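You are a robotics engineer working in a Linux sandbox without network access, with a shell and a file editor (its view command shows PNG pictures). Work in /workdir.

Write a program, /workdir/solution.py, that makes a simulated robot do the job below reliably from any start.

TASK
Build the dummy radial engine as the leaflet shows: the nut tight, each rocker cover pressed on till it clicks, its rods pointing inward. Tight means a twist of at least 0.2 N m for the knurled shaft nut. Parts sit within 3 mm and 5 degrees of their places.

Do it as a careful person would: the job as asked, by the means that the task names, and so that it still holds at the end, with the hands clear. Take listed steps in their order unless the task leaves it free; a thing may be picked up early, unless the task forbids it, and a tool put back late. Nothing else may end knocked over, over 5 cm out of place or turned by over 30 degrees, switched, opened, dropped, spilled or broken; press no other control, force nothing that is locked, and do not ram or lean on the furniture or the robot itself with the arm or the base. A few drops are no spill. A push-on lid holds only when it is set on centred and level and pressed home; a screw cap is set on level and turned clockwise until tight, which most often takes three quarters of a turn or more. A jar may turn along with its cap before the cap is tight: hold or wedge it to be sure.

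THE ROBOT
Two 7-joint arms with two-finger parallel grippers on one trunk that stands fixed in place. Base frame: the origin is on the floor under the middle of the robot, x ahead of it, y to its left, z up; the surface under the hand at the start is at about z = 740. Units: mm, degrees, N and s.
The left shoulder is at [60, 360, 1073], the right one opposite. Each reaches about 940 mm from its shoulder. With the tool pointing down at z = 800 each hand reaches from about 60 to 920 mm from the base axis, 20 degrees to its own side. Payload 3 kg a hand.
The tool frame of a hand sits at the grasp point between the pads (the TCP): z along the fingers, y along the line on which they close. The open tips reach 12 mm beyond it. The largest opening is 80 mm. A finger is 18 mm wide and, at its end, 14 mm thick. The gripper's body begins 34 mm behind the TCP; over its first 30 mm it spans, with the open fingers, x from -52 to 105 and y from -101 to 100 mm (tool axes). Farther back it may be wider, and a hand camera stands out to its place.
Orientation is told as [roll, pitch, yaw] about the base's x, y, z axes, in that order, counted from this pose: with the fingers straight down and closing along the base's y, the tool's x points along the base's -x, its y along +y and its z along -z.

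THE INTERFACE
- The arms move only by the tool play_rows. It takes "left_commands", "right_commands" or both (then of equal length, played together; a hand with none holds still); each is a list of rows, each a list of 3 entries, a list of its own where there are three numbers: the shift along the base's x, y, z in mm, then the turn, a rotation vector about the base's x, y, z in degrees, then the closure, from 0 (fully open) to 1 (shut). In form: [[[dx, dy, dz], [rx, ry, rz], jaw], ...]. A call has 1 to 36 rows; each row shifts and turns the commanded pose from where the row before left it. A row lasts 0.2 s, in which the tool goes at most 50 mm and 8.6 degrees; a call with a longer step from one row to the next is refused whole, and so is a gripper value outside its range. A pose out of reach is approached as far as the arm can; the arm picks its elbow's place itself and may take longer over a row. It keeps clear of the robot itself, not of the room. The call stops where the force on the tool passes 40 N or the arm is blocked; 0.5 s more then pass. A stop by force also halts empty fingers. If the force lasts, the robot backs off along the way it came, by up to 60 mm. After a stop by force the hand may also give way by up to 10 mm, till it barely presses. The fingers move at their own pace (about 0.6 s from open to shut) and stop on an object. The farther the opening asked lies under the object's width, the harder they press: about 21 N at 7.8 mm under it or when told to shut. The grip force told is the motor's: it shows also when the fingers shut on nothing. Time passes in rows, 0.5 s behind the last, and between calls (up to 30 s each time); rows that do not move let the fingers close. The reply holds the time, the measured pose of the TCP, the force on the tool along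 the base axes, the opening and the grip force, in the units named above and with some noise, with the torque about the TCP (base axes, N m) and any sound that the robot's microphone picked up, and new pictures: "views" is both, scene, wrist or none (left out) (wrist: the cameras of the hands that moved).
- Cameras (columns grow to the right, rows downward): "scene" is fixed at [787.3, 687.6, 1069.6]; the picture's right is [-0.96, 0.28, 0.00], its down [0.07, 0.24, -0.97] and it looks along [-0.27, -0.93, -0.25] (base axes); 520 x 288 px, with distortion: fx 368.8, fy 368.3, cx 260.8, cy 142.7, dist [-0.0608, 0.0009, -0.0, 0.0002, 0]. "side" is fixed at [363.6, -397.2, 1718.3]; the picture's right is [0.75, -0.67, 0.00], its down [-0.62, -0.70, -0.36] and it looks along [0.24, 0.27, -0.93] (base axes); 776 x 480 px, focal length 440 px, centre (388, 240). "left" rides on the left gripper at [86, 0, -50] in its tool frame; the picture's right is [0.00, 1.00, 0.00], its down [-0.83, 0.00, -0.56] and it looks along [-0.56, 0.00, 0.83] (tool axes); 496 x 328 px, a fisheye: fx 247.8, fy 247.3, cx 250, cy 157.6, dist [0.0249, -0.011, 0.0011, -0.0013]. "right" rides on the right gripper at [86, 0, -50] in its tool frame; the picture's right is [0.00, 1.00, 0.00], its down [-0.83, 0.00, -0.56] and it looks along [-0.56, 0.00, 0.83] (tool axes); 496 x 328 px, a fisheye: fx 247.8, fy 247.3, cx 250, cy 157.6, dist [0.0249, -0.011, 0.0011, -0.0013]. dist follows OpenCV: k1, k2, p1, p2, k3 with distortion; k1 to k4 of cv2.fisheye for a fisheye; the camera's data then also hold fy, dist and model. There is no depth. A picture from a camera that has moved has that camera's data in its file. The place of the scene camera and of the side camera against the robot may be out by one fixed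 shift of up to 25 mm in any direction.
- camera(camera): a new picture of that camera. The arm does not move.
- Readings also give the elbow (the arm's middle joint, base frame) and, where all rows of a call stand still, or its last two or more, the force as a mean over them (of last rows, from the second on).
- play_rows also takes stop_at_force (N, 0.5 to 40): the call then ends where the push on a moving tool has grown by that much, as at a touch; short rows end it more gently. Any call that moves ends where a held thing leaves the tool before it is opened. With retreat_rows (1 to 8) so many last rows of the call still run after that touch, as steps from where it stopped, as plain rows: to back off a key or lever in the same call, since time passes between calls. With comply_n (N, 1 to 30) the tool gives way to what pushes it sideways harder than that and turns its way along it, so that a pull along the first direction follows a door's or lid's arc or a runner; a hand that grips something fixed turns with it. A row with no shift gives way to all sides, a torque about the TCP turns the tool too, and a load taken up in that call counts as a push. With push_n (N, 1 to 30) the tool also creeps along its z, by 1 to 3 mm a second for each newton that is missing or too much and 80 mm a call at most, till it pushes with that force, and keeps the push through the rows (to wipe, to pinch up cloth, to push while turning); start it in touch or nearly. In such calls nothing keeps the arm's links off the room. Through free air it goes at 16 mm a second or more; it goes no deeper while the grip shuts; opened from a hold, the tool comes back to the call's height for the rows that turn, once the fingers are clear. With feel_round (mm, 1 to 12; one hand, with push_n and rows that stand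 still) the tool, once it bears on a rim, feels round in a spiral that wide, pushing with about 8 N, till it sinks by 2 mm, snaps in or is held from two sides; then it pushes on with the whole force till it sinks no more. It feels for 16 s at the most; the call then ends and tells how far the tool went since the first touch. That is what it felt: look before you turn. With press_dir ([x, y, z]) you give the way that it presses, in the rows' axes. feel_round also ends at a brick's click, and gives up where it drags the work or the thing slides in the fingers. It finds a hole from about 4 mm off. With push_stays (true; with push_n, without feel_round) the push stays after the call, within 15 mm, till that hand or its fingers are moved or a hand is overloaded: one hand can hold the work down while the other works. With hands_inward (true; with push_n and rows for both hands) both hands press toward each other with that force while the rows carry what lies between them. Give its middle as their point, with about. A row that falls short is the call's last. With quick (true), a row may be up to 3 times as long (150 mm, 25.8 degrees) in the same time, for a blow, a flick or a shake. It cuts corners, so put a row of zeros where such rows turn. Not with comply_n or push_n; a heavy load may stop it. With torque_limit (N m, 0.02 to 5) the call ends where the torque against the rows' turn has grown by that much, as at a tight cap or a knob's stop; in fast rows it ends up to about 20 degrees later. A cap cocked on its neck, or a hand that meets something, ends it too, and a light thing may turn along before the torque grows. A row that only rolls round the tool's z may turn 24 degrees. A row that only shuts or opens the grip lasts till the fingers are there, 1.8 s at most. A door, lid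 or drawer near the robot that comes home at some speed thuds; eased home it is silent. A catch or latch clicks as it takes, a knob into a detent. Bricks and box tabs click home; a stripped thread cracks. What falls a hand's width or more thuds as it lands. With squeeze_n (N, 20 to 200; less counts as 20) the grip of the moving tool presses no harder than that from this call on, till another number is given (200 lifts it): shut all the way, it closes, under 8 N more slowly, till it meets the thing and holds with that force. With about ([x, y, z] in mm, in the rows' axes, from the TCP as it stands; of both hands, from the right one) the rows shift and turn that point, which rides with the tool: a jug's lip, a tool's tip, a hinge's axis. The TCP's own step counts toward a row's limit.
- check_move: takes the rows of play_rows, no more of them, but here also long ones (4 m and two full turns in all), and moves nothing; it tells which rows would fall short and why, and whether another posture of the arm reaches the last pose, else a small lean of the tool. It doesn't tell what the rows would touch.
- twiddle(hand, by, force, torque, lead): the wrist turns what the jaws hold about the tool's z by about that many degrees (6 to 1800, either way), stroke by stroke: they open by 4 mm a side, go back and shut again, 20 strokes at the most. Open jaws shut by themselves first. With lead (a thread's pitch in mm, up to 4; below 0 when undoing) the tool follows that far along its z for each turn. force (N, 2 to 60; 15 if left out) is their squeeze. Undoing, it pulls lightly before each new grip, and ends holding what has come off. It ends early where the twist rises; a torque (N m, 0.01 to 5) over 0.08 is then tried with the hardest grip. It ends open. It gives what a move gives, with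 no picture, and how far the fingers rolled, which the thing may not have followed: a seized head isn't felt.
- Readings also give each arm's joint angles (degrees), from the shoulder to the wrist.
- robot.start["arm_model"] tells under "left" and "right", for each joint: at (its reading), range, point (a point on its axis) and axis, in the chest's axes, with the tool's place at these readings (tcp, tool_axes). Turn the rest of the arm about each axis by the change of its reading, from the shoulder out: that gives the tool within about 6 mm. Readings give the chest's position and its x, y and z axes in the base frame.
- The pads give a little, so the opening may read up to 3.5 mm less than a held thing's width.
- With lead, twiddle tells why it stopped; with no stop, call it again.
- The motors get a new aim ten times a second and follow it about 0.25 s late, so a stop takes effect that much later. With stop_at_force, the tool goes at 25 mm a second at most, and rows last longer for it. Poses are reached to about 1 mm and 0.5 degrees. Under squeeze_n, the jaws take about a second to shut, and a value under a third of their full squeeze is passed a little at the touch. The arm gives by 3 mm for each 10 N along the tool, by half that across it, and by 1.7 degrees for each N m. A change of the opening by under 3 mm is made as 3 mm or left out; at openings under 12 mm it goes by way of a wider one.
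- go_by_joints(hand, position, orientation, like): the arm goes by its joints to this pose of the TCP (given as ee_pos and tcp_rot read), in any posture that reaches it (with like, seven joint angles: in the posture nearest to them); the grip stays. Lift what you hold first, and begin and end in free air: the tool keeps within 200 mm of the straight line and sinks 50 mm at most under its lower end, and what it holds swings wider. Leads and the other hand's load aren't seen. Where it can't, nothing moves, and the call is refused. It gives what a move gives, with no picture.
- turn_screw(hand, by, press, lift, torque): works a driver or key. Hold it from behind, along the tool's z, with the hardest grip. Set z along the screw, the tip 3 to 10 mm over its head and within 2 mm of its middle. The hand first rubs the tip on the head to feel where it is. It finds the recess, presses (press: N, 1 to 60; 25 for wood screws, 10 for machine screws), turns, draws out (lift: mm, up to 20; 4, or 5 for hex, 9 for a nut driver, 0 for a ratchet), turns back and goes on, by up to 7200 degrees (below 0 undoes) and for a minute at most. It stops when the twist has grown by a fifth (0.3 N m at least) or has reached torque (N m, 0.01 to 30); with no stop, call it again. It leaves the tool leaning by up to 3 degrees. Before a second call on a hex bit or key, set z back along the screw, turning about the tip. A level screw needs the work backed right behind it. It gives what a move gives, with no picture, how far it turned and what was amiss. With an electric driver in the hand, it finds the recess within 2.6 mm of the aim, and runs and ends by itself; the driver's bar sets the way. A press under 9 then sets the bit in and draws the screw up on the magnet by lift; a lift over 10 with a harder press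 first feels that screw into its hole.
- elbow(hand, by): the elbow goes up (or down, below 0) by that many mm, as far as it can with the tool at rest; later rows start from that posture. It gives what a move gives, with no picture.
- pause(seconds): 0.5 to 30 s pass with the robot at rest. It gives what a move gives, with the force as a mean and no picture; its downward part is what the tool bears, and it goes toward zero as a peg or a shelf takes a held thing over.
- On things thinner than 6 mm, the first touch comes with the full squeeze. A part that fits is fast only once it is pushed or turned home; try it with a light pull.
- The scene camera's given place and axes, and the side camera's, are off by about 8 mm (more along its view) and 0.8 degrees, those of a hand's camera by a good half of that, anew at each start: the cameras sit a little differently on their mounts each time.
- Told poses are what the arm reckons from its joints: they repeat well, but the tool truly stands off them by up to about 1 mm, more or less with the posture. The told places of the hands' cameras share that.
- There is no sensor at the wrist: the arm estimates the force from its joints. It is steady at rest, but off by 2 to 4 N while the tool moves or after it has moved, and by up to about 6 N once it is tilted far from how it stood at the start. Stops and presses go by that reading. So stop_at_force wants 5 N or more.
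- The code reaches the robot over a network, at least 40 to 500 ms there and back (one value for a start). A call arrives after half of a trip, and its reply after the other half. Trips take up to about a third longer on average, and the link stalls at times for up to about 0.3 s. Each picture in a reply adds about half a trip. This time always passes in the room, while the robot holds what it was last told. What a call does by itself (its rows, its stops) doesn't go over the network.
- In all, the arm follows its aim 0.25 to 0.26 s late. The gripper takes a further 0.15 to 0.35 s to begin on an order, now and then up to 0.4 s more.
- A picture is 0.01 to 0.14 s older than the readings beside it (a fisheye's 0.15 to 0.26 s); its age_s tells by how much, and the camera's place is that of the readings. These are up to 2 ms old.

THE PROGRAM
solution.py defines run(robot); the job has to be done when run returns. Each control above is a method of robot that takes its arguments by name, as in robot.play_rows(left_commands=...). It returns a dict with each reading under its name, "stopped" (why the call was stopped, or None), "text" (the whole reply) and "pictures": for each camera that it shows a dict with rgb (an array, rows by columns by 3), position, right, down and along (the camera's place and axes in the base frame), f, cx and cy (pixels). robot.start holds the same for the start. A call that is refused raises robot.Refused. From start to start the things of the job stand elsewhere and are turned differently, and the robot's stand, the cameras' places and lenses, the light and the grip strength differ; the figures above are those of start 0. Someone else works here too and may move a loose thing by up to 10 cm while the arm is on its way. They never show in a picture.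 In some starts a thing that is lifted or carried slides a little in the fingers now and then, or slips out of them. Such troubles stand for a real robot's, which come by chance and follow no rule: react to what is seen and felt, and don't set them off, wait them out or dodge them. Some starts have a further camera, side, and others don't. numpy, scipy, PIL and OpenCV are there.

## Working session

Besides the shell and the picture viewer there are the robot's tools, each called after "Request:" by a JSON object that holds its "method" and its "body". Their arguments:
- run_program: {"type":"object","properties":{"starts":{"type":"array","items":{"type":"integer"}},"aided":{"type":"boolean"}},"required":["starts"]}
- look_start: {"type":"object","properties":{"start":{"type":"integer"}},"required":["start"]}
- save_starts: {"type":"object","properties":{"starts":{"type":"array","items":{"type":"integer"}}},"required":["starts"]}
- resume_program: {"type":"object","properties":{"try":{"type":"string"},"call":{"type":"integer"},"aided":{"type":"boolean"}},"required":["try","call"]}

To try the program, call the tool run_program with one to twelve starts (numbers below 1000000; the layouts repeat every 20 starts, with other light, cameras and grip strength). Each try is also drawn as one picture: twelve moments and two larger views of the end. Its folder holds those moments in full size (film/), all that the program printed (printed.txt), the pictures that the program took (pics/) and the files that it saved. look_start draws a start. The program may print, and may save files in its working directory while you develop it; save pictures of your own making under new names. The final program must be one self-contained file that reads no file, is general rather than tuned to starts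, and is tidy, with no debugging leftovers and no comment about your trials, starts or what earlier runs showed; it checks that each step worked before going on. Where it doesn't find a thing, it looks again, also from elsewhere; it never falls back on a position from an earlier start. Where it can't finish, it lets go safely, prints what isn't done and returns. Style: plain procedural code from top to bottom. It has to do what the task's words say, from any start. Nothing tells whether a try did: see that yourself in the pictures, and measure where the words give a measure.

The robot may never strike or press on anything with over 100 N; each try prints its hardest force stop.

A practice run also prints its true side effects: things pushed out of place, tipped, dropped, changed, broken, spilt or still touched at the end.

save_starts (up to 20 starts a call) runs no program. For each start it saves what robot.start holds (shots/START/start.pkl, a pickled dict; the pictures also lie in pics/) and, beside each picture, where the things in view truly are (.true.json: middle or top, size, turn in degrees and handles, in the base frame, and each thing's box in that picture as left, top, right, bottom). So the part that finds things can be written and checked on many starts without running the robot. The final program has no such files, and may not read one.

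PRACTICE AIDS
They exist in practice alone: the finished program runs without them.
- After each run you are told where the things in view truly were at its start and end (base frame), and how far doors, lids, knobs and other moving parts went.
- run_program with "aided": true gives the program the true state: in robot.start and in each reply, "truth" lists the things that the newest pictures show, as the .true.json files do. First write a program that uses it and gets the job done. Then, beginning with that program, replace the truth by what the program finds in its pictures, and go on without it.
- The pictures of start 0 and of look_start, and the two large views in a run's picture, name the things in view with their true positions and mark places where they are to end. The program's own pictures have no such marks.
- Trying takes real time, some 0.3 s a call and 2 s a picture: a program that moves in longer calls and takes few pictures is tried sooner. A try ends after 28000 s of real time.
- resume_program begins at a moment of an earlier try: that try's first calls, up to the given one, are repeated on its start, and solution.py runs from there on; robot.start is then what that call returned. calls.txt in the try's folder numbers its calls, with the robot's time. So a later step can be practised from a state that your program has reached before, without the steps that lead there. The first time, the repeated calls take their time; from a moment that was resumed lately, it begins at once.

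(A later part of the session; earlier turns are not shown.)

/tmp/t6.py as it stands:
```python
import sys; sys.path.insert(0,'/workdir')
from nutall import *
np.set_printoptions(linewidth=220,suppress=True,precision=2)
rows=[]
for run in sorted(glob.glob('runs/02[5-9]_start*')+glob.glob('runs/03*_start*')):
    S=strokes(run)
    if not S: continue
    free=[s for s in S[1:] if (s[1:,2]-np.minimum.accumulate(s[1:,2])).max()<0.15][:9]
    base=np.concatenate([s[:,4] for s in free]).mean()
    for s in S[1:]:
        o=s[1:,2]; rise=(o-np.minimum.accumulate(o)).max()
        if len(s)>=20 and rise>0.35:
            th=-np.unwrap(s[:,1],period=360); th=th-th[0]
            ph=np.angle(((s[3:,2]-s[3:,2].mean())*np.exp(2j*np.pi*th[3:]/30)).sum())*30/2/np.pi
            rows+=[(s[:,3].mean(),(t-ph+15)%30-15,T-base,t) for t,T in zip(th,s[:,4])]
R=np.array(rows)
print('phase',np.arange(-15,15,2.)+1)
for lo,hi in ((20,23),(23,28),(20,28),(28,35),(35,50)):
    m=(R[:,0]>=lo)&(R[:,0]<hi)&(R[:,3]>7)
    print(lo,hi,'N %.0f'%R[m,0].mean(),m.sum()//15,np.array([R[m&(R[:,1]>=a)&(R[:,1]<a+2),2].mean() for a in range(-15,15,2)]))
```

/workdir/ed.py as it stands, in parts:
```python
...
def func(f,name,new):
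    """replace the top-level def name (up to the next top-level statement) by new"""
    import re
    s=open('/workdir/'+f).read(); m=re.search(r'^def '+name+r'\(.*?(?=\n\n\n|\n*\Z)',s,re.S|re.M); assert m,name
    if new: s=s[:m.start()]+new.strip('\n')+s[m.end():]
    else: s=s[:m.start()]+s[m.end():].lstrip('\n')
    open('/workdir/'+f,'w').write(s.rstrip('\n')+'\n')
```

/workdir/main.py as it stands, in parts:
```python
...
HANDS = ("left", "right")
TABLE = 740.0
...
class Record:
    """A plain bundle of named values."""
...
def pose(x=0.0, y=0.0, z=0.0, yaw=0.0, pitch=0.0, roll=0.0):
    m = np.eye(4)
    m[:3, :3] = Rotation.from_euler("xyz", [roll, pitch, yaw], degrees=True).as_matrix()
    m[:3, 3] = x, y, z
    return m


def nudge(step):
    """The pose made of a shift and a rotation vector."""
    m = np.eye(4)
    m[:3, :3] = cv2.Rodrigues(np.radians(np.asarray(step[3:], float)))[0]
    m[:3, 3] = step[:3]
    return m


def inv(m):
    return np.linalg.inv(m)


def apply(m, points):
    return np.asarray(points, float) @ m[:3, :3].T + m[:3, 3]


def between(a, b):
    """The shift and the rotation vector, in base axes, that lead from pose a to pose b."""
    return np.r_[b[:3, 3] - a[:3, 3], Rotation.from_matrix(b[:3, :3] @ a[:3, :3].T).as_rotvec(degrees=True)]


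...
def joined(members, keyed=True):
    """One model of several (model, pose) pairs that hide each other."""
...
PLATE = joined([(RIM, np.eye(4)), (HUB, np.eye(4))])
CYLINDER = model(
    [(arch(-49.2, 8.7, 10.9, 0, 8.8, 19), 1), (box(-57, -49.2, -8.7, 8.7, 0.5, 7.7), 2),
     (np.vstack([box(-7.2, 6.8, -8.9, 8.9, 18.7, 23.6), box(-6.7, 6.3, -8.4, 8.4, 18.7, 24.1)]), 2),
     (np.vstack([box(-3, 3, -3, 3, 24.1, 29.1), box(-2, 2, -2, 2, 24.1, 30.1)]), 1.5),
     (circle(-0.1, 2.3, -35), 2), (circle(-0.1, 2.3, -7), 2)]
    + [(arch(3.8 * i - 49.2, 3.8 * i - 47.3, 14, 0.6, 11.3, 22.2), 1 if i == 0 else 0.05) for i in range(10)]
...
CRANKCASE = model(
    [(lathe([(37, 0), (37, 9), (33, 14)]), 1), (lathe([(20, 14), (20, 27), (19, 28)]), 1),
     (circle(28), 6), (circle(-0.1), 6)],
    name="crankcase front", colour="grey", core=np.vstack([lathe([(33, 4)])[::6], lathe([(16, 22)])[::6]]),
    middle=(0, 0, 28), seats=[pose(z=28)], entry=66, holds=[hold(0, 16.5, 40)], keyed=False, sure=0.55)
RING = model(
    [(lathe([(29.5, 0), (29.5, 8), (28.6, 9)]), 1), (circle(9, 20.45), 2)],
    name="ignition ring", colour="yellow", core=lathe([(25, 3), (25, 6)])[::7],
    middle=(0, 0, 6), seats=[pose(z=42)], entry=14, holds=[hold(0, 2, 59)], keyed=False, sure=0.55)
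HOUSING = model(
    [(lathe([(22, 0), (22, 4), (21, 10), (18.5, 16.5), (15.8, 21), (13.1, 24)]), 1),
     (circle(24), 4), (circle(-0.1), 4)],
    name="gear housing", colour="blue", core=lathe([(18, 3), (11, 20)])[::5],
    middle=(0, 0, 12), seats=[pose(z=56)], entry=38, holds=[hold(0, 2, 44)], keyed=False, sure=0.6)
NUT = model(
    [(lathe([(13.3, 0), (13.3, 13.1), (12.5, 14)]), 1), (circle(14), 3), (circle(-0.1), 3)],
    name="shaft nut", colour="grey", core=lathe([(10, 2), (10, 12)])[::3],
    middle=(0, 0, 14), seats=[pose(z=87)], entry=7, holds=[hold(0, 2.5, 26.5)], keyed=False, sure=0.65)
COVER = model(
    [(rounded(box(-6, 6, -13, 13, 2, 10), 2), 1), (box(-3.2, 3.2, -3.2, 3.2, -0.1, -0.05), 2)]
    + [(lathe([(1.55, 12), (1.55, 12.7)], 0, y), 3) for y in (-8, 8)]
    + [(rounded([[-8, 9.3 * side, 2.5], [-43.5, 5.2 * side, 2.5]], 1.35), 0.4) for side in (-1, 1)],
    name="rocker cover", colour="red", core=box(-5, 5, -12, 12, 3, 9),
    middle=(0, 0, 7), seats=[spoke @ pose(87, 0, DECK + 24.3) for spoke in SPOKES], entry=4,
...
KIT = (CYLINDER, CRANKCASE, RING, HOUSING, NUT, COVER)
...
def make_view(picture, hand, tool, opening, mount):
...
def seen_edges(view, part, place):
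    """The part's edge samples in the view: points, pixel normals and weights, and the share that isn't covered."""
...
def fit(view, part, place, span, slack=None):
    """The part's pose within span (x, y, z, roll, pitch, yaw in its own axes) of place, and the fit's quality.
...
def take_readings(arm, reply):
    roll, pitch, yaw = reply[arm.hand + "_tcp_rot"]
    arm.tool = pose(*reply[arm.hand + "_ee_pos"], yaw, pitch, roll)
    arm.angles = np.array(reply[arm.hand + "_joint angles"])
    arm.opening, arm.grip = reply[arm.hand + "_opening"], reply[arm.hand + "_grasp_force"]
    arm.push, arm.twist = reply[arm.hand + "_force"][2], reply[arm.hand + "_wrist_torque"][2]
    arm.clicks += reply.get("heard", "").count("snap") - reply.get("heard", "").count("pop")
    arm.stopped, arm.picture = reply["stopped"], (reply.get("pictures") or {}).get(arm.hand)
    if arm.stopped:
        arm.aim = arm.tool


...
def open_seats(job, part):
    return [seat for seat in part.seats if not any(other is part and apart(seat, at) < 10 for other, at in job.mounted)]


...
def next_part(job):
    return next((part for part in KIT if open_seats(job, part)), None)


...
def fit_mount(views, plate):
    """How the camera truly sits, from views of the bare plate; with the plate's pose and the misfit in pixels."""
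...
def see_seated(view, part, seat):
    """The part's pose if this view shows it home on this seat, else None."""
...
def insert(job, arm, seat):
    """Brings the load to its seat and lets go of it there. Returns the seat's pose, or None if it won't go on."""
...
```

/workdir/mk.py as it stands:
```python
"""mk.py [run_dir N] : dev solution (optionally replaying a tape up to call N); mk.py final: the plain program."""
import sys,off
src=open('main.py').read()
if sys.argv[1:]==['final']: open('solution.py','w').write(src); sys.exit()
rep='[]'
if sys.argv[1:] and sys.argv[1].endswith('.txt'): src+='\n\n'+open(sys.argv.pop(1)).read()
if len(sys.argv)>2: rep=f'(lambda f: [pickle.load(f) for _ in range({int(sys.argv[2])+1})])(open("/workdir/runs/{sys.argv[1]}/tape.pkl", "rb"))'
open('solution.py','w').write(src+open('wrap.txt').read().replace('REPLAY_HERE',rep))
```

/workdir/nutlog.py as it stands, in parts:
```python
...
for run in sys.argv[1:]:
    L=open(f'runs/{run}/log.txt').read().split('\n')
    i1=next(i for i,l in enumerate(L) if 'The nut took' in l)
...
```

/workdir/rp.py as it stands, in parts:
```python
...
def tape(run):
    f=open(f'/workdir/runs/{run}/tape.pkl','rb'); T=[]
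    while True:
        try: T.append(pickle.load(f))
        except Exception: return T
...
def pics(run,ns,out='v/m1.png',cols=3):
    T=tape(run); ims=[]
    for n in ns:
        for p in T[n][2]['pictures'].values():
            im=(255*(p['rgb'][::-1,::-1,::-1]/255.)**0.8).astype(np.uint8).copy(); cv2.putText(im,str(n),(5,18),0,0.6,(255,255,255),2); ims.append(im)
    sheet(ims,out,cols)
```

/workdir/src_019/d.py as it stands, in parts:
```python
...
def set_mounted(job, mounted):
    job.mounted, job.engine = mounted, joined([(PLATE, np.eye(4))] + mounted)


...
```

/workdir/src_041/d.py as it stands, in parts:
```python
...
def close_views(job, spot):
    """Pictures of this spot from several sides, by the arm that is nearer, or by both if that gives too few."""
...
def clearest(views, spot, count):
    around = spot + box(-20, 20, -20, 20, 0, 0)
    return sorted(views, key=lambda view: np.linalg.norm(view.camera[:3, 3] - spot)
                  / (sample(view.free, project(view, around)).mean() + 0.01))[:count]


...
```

```bash
cd /workdir; cp solution.py solution_041.py; ls runs/041_start181; ls runs/041_start181/pics | wc -l; ls runs/041_start181/pics | sed -n 1,400p | grep png | tr '\n' ' ' | cut -c1-3000; echo; sed -n 195,260p runs/041_start181/calls.txt | tr '\n' ';'; cat runs/041_start181/pics/$(ls runs/041_start181/pics | grep json | tail -1)
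```

```text
calls.txt
film
film.png
pics
printed.txt
solution.py
508
000_left.png 000_right.png 000_scene.png 000_side.png 003_left.png 008_right.png 012_left.png 014_left.png 017_left.png 020_left.png 024_right.png 026_right.png 029_right.png 032_right.png 036_left.png 040_left.png 044_left.png 048_left.png 052_left.png 056_left.png 062_right.png 066_right.png 070_right.png 074_right.png 078_right.png 082_right.png 086_right.png 094_right.png 099_right.png 102_right.png 110_right.png 114_right.png 118_right.png 125_right.png 130_right.png 134_right.png 141_right.png 145_right.png 149_right.png 156_right.png 160_right.png 165_left.png 177_left.png 184_left.png 189_left.png 192_left.png 205_right.png 212_right.png 218_right.png 222_left.png 229_left.png 234_left.png 236_left.png 239_left.png 241_left.png 244_right.png 246_right.png 248_right.png 251_right.png 253_right.png 255_right.png 259_right.png 261_right.png 264_right.png 267_right.png 271_left.png 273_left.png 275_left.png 277_left.png 279_left.png 281_left.png 284_left.png 286_left.png 288_left.png 290_left.png 292_left.png 294_left.png 301_right.png 303_right.png 305_right.png 307_right.png 309_right.png 311_right.png 314_right.png 316_right.png 318_right.png 320_right.png 322_right.png 324_right.png 328_left.png 330_left.png 332_left.png 334_left.png 337_right.png 339_right.png 341_right.png 343_right.png 346_right.png 348_right.png 351_right.png 353_right.png 357_right.png 360_right.png 363_left.png 365_left.png 367_left.png 369_left.png 371_left.png 374_left.png 376_left.png 378_left.png 381_left.png 384_left.png 387_left.png 390_left.png 392_left.png 394_left.png 396_left.png 399_right.png 401_right.png 403_right.png 406_right.png 408_right.png 410_right.png 413_right.png 415_right.png 418_right.png 421_right.png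 425_left.png 427_left.png 429_left.png 431_left.png 433_left.png 435_left.png 437_left.png 439_left.png 443_left.png 446_left.png 453_right.png 455_right.png 457_right.png 459_right.png 461_right.png 463_right.png 467_left.png 469_left.png 471_left.png 473_left.png 475_left.png 477_left.png 479_left.png 481_left.png 483_left.png 485_left.png 489_right.png 491_right.png 493_right.png 495_right.png 497_right.png 499_right.png 502_right.png 504_right.png 507_right.png 510_right.png 514_left.png 516_left.png 518_left.png 520_left.png 522_left.png 524_left.png 526_left.png 528_left.png 531_left.png 534_left.png 537_left.png 541_left.png 543_left.png 546_left.png 549_left.png 552_left.png 554_left.png 556_left.png 558_left.png 560_left.png 562_left.png 564_left.png 567_left.png 569_left.png 571_left.png 573_left.png 576_right.png 578_right.png 580_right.png 582_right.png 584_right.png 586_right.png 589_right.png 591_right.png 594_right.png 598_right.png 

195 451.8 s go_by_joints;196 454.2 s play_rows;197 456.9 s go_by_joints;198 458.5 s play_rows;199 461.7 s go_by_joints;200 464.9 s go_by_joints;201 467.1 s play_rows;202 469.7 s go_by_joints;203 471.3 s play_rows;204 473.1 s go_by_joints;205 474.8 s play_rows;206 477.6 s go_by_joints;207 479.3 s play_rows;208 496.4 s go_by_joints;209 498.1 s play_rows;210 500.0 s go_by_joints;211 501.7 s play_rows;212 503.3 s play_rows;213 506.2 s go_by_joints;214 507.8 s play_rows;215 509.9 s go_by_joints;216 511.6 s play_rows;217 513.2 s play_rows;218 516.2 s go_by_joints;219 517.9 s play_rows;220 519.5 s play_rows;221 521.6 s go_by_joints;222 524.0 s play_rows;223 535.7 s go_by_joints;224 539.6 s go_by_joints;225 541.3 s play_rows;226 542.9 s go_by_joints;227 544.5 s play_rows;228 548.0 s go_by_joints;229 549.6 s play_rows;230 551.7 s go_by_joints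;231 553.4 s play_rows;232 556.9 s go_by_joints;233 558.6 s play_rows;234 560.3 s go_by_joints;235 562.0 s play_rows;236 578.2 s go_by_joints;237 579.9 s play_rows;238 581.9 s go_by_joints;239 583.5 s play_rows;240 587.2 s go_by_joints;241 588.8 s play_rows;242 590.5 s go_by_joints;243 592.1 s play_rows;244 595.8 s go_by_joints;245 597.5 s play_rows;246 599.5 s go_by_joints;247 601.1 s play_rows;248 615.6 s go_by_joints;249 617.0 s go_by_joints;250 619.7 s go_by_joints;251 621.7 s go_by_joints;252 623.0 s go_by_joints;253 624.6 s play_rows;254 626.6 s go_by_joints;255 628.2 s play_rows;256 631.2 s go_by_joints;257 632.9 s play_rows;258 634.8 s go_by_joints;259 636.5 s play_rows;260 639.7 s go_by_joints;{"position": [828.4, 121.3, 1019.0], "right": [0.0005, -1.0, -0.0025], "down": [-0.8254, -0.0018, 0.5645], "along": [-0.5645, 0.0018, -0.8254], "f": 247.8, "cx": 250.0, "cy": 157.6, "fy": 247.3, "dist": [0.0249, -0.011, 0.0011, -0.0013], "model": "fisheye", "age_s": 0.203}
```

View /workdir/runs/041_start181/film.png

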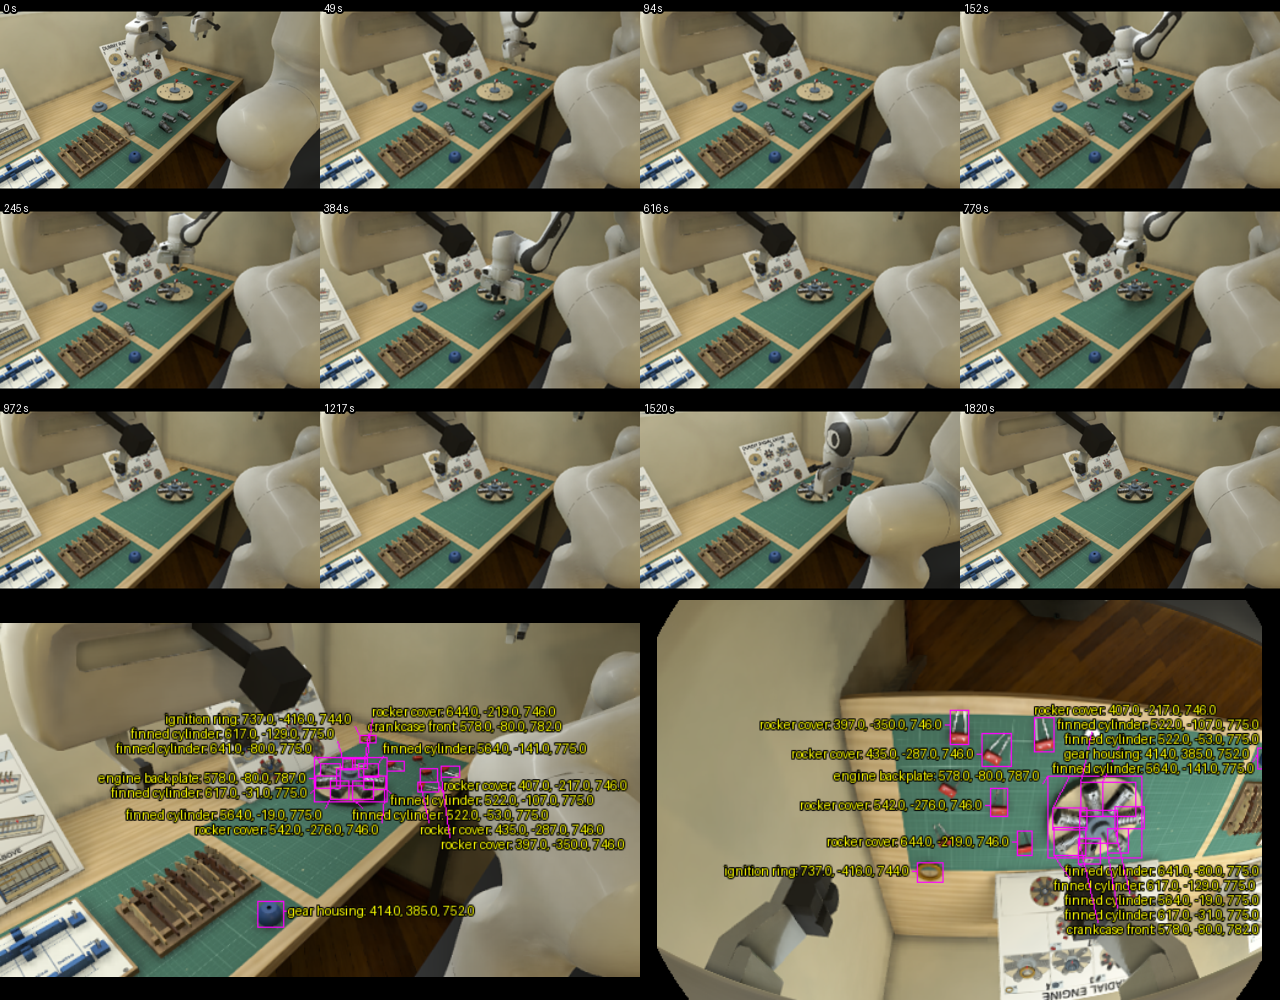

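```bash
cd /workdir; export OMP_NUM_THREADS=1 OPENBLAS_NUM_THREADS=1
cat > /tmp/t4.py <<'EOF'
import sys,re,json,glob; sys.path.insert(0,'/workdir')
from rp import *
from PIL import Image
T=tape('039_start180'); r=[t[2] for t in T[1:] if t[2].get('pictures')][0]; h=list(r['pictures'])[0]; ro,pi,ya=r[h+'_tcp_rot']; tool=pose(*r[h+'_ee_pos'],ya,pi,ro)
OFF=inv(tool)@make_view(r['pictures'][h],h,tool,80,np.eye(4)).told
def load(n,mounts=None):
    f=glob.glob(f'runs/041_start181/pics/{n:03d}_*.png')[0]; h=f.split('_')[-1][:-4]; p=json.load(open(f[:-4]+'.json')); p['rgb']=np.array(Image.open(f).convert('RGB'))
    told=np.eye(4); told[:3]=np.array([p['right'],p['down'],p['along'],p['position']]).T
    return make_view(p,h,told@inv(OFF),80,mounts[h] if mounts else np.eye(4))
plate=pose(578,-80,TABLE,0); mounts={}
for h,ns in (('left',(36,40,44,48,52,56)),('right',(62,66,70,74,78,82))):
    vs=[load(n) for n in ns]
    for v in vs: v.plate,q=fit(v,PLATE,plate,(20,20,20,0,0,3),(5,5,10,1,1,2))
    mounts[h],pl,m=fit_mount(vs,plate); print(h,between(np.eye(4),mounts[h]),pl[:2,3],m)
eng=joined([(PLATE,np.eye(4))]+[(CYLINDER,s) for s in CYLINDER.seats])
ns=sorted(int(f.split('/')[-1][:3]) for f in glob.glob('runs/041_start181/pics/*.png')); 
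for n in [n for n in ns if 218<n<400]:
    v=load(n,mounts); d=np.linalg.norm(v.camera[:3,3]-(578,-80,790))
    if d>270: continue
    p,q=fit(v,eng,pl,(7,7,0,0,0,6),(3,3,1,0.15,0.15,4)); seat=p@CRANKCASE.seats[0]
    print(n,v.hand,'d %.0f eng %.2f'%(d,q),'home q %.2f'%fit(v,CRANKCASE,seat,(1.5,1.5,0,0,0,1.5),(1,1,0.5,0.3,0.3,1))[1],see_seated(v,CRANKCASE,seat) is not None)
EOF
cat > /tmp/t5.py <<'EOF'
import sys,re; sys.path.insert(0,'/workdir')
from rp import *
from collections import defaultdict
S=defaultdict(list)
def go(run):
    L=open(f'runs/{run}/log.txt').read().split('\n'); T=tape(run); mounts=[]; pics=[]; mounted=[]; seat=None; plate=None
    for i,l in enumerate(L):
        if l.startswith('SAY Looking'): return
        if l.startswith('MOUNT '): mounts.append(nudge(np.array(re.findall(r'-?\d+\.?\d*',l.split(']')[0]),float)))
        if l.startswith('#') and 'PIC' in l: pics.append(int(l.split()[0][1:]))
        m=re.match(r'   fit engine q .* at \[(.*)\] (.*)',l)
        if m: x=np.array(m[1].split(),float); plate=pose(*x[:2],TABLE,float(m[2]))
        m=re.match(r'PLAN (.*?) (left|right) .* seat (-?\d+)',l)
        if m:
            part=[p for p in KIT if p.name==m[1]][0]; seat=(part,part.seats[int(m[3])%7] if part.keyed else part.seats[0])
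        if l.startswith('MOUNTED') and int(l.split()[1])==len(mounted)+1:
            mounted.append(seat); job=Record(mounted=mounted); part=next_part(job)
            if part is None or (part.keyed and len(mounted) not in (2,5,12,15)): continue
            r=T[pics[-1]][2]; h=list(r['pictures'])[0]; ro,pi,ya=r[h+'_tcp_rot']
            v=make_view(r['pictures'][h],h,pose(*r[h+'_ee_pos'],ya,pi,ro),r[h+'_opening'],mounts[-2:][HANDS.index(h)])
            for s in open_seats(job,part):
                if seen_edges(v,part,plate@s)[3]<0.5: continue
                S[part.name].append((fit(v,part,plate@s,(1.5,1.5,0,0,0,1.5),(1,1,0.5,0.3,0.3,1))[1],see_seated(v,part,plate@s) is not None))
for run in sys.argv[1:]: go(run)
for k,v in S.items():
    v=np.array(v); print(k,len(v),'false',int(v[:,1].sum()),'q',np.percentile(v[:,0],[50,90,100]).round(2))
EOF
(python3 /tmp/t4.py > /tmp/o4 2>&1 & python3 /tmp/t5.py $(ls runs | grep "^03[0189]_") > /tmp/o5 2>&1; wait); cat /tmp/o4 /tmp/o5
```

```text
left [-2.98  3.14 -5.17 -0.17 -0.41  0.09] [576.88 -79.95] 0.37194397470666557
right [ 3.69  7.06  4.45  0.13  0.25 -0.36] [577.93 -80.15] 0.3987823974610604
229 left d 193 eng 0.62 home q 0.23 False
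248 right d 236 eng 0.79 home q 0.00 False
251 right d 235 eng 0.61 home q 0.67 True
253 right d 228 eng 0.61 home q 0.68 True
255 right d 180 eng 0.59 home q 0.75 True
259 right d 209 eng 0.62 home q 0.73 True
261 right d 171 eng 0.59 home q 0.71 True
264 right d 177 eng 0.60 home q 0.74 True
267 right d 226 eng 0.61 home q 0.64 True
307 right d 259 eng 0.62 home q 0.72 True
309 right d 246 eng 0.00 home q 0.00 False
311 right d 270 eng 0.00 home q 0.00 False
332 left d 268 eng 0.63 home q 0.75 True
341 right d 268 eng 0.60 home q 0.72 True
346 right d 228 eng 0.61 home q 0.70 True
348 right d 180 eng 0.58 home q 0.74 True
351 right d 209 eng 0.63 home q 0.73 True
353 right d 170 eng 0.61 home q 0.72 True
357 right d 177 eng 0.60 home q 0.75 True
360 right d 225 eng 0.62 home q 0.71 True
cylinder 71 false 0 q [0.13 0.19 0.22]
crankcase front 14 false 0 q [0.21 0.23 0.24]
ignition ring 13 false 0 q [0.44 0.47 0.48]
gear housing 13 false 0 q [0.23 0.25 0.29]
shaft nut 13 false 0 q [0.21 0.25 0.27]
rocker cover 64 false 0 q [0.22 0.29 0.33]
```

```bash
cd /workdir; export OMP_NUM_THREADS=1 OPENBLAS_NUM_THREADS=1
cat > /tmp/e4.py <<'EOF'
from ed import *
func('src/d.py','inspect_seats','''
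def inspect_seats(job, part):
    """Notes which seats of this kind are filled, as a part may have come off or fallen home. Returns its pictures."""
    views = close_views(job, job.plate[:3, 3] + (0, 0, 40))
    for view in views:
        view.plate = fit(view, job.engine, job.plate, (7, 7, 0, 0, 0, 6), (3, 3, 1, 0.15, 0.15, 4))[0]
    mounted = [(other, seat) for other, seat in job.mounted if other is not part]
    for seat in part.seats:
        near = clearest(views, apply(job.plate @ seat, part.middle), 3)
        if sum(see_seated(view, part, view.plate @ seat) is not None for view in near) >= 2:
            mounted.append((part, seat))
    set_mounted(job, mounted)
    return views
''')
EOF
python3 /tmp/e4.py; python3 -c "import off"; awk 'length>120' src/*.py
sed '/^ns=sorted/,$d' /tmp/t4.py > /tmp/t6.py; cat >> /tmp/t6.py <<'EOF'
main.close_views=lambda job,spot:[load(n,mounts) for n in (253,255,259,261,264,267)]
for part,have in ((CRANKCASE,[(CYLINDER,s) for s in CYLINDER.seats]),(CYLINDER,[(CYLINDER,s) for s in CYLINDER.seats[:5]])):
    job=Record(plate=pl,loose=[]); set_mounted(job,have); inspect_seats(job,part); print(part.name,[p.name[:3] for p,_ in job.mounted])
full=[(CYLINDER,s) for s in CYLINDER.seats]+[(CRANKCASE,CRANKCASE.seats[0])]
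for part in (RING,HOUSING,NUT,COVER):
    job=Record(plate=pl,loose=[]); set_mounted(job,full); inspect_seats(job,part); print(part.name,len(job.mounted))
EOF
python3 /tmp/t6.py
cat > /tmp/t7.py <<'EOF'
import sys,re; sys.path.insert(0,'/workdir')
from rp import *
from multiprocessing import Pool
def go(run):
    """close views of inspect_seats in earlier tapes: votes on every seat of the next kind, against the log's count"""
    L=open(f'runs/{run}/log.txt').read().split('\n'); T=tape(run); mounts=[]; mounted=[]; seat=None; out=[]
    for i,l in enumerate(L):
        if l.startswith('MOUNT '): mounts.append(nudge(np.array(re.findall(r'-?\d+\.?\d*',l.split(']')[0]),float)))
        m=re.match(r'PLAN (.*?) (left|right) .* seat (-?\d+)',l)
        if m:
            part=[p for p in KIT if p.name==m[1]][0]; seat=(part,part.seats[int(m[3])%7] if part.keyed else part.seats[0])
        if l.startswith('MOUNTED') and int(l.split()[1])==len(mounted)+1: mounted.append(seat)
        if l.startswith('ENGINE') and len(mounts)>=2 and mounted:
            j=i+1; pics=[]
            while j<len(L) and not L[j].startswith(('MOUNTED','PLAN','SAY','FREE')):
                if L[j].startswith('#') and 'PIC' in L[j]: pics.append(int(L[j].split()[0][1:]))
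                j+=1
            if not L[j].startswith('MOUNTED') or len(pics)<4: continue
            x=re.findall(r'-?\d+\.?\d*',l); vs=[]
            for n in pics:
                r=T[n][2]; h=list(r['pictures'])[0]; ro,pi,ya=r[h+'_tcp_rot']
                vs.append(make_view(r['pictures'][h],h,pose(*r[h+'_ee_pos'],ya,pi,ro),r[h+'_opening'],mounts[-2:][HANDS.index(h)]))
            main.close_views=lambda job,spot:vs
            job=Record(plate=pose(float(x[0]),float(x[1]),TABLE,float(x[2])),loose=[]); set_mounted(job,list(mounted)); part=next_part(job)
            inspect_seats(job,part); out.append(f'{part.name[:3]} had {len(mounted)} log {L[j].split()[1]} now {len(job.mounted)}')
    return run,out
with Pool(2) as p:
    for o in p.imap(go,[r for r in open('/tmp/rl').read().split() if '173' not in r and '139' not in r]): print(*o,flush=True)
EOF
timeout 300 python3 /tmp/t7.py
```

```text
left [-2.98  3.14 -5.17 -0.17 -0.41  0.09] [576.88 -79.95] 0.37194397470666557
right [ 3.69  7.06  4.45  0.13  0.25 -0.36] [577.93 -80.15] 0.3987823974610604
crankcase front ['cyl', 'cyl', 'cyl', 'cyl', 'cyl', 'cyl', 'cyl', 'cra']
cylinder ['cyl', 'cyl', 'cyl', 'cyl', 'cyl', 'cyl', 'cyl']
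ignition ring 8
gear housing 8
shaft nut 8
rocker cover 8
025_start120 []
025_start122 ['cyl had 1 log 0 now 1']
025_start136 ['roc had 17 log 16 now 17']
026_start123 ['cyl had 3 log 3 now 3', 'gea had 9 log 9 now 9']
026_start125 ['roc had 11 log 11 now 11']
026_start127 ['cyl had 1 log 1 now 1']
026_start128 ['cyl had 4 log 4 now 4', 'cyl had 4 log 4 now 4', 'roc had 17 log 17 now 17']
026_start130 ['roc had 12 log 12 now 12']
026_start132 ['cra had 7 log 7 now 7']
027_start134 ['cyl had 2 log 2 now 2', 'cyl had 5 log 5 now 5', 'cra had 7 log 7 now 7', 'sha had 10 log 10 now 10', 'roc had 11 log 11 now 11']
027_start135 []
027_start137 []
027_start138 ['roc had 15 log 15 now 15']
028_start131 []
028_start144 ['cyl had 2 log 2 now 2', 'cyl had 5 log 5 now 5']
030_start146 []
030_start147 ['cyl had 1 log 1 now 1']
030_start148 ['cyl had 1 log 1 now 1']
030_start149 ['cyl had 6 log 6 now 6', 'gea had 9 log 9 now 9']
030_start150 []
031_start151 ['cyl had 5 log 5 now 5', 'cyl had 5 log 5 now 5', 'cra had 7 log 7 now 7', 'roc had 16 log 16 now 16']
031_start154 ['cyl had 3 log 3 now 3', 'cyl had 3 log 3 now 3', 'cra had 7 log 7 now 7', 'cra had 7 log 7 now 7', 'roc had 11 log 11 now 11', 'roc had 11 log 11 now 11', 'roc had 15 log 15 now 15']
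031_start155 ['cyl had 1 log 1 now 1', 'cyl had 1 log 1 now 1', 'sha had 10 log 10 now 10']
031_start157 ['roc had 11 log 11 now 11']
038_start171 ['cyl had 5 log 5 now 5']
038_start174 []
038_start176 ['cra had 7 log 7 now 7']
038_start178 []
```

```bash
cd /workdir; python3 mk.py final; cp -r src src_042; diff solution_041.py solution.py; python3 - <<'EOF'
import ast,re
s=open('/workdir/solution.py').read(); t=ast.parse(s)
names=[n.name for n in t.body if isinstance(n,(ast.FunctionDef,ast.ClassDef))]+[x.id for n in t.body if isinstance(n,ast.Assign) for x in n.targets if isinstance(x,ast.Name)]
print('unused:',[n for n in names if len(re.findall(r'\b'+n+r'\b',s))<2])
print([l.strip() for l in s.split('\n') if '#' in l])
EOF
```

```text
1283,1284c1283,1284
<     """Strikes those parts of this kind off the mounted ones that are no longer home. Returns its pictures."""
<     views, kept = close_views(job, job.plate[:3, 3] + (0, 0, 40)), []
---
>     """Notes which seats of this kind are filled, as a part may have come off or fallen home. Returns its pictures."""
>     views = close_views(job, job.plate[:3, 3] + (0, 0, 40))
1287,1291c1287,1292
<     for other, seat in job.mounted:
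<         near = clearest(views, apply(job.plate @ seat, other.middle), 3)
<         if other is not part or sum(see_seated(view, part, view.plate @ seat) is not None for view in near) >= 2:
<             kept.append((other, seat))
<     set_mounted(job, kept)
---
>     mounted = [(other, seat) for other, seat in job.mounted if other is not part]
>     for seat in part.seats:
>         near = clearest(views, apply(job.plate @ seat, part.middle), 3)
>         if sum(see_seated(view, part, view.plate @ seat) is not None for view in near) >= 2:
>             mounted.append((part, seat))
>     set_mounted(job, mounted)
unused: []
['# Geometry', "# The kit. core: points inside a part's coloured body; middle: where its colour or bore shows from above; seats: its", '# places on the plate; entry: how far above its seat it meets its pegs, stud, boss or shaft; holds: the ways to carry', '# it to its seat; keyed: whether its turn about the upright matters; sure: the least quality of a fit that counts.', '# Pictures and model fitting', '# Reading the bench', '# Finding a part that has fallen', '# Keeping clear', '# Moving an arm', '# Choosing how to take a part', '# Looking the bench over', '# Handling the parts', 'for item in items:  # what seems to stand right beside it may be its own shadow', 'job.plate = fit(view, job.engine, job.plate, (7, 7, 0, 0, 0, SLOT / 2))[0]  # it may have turned along', '# The job']
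```

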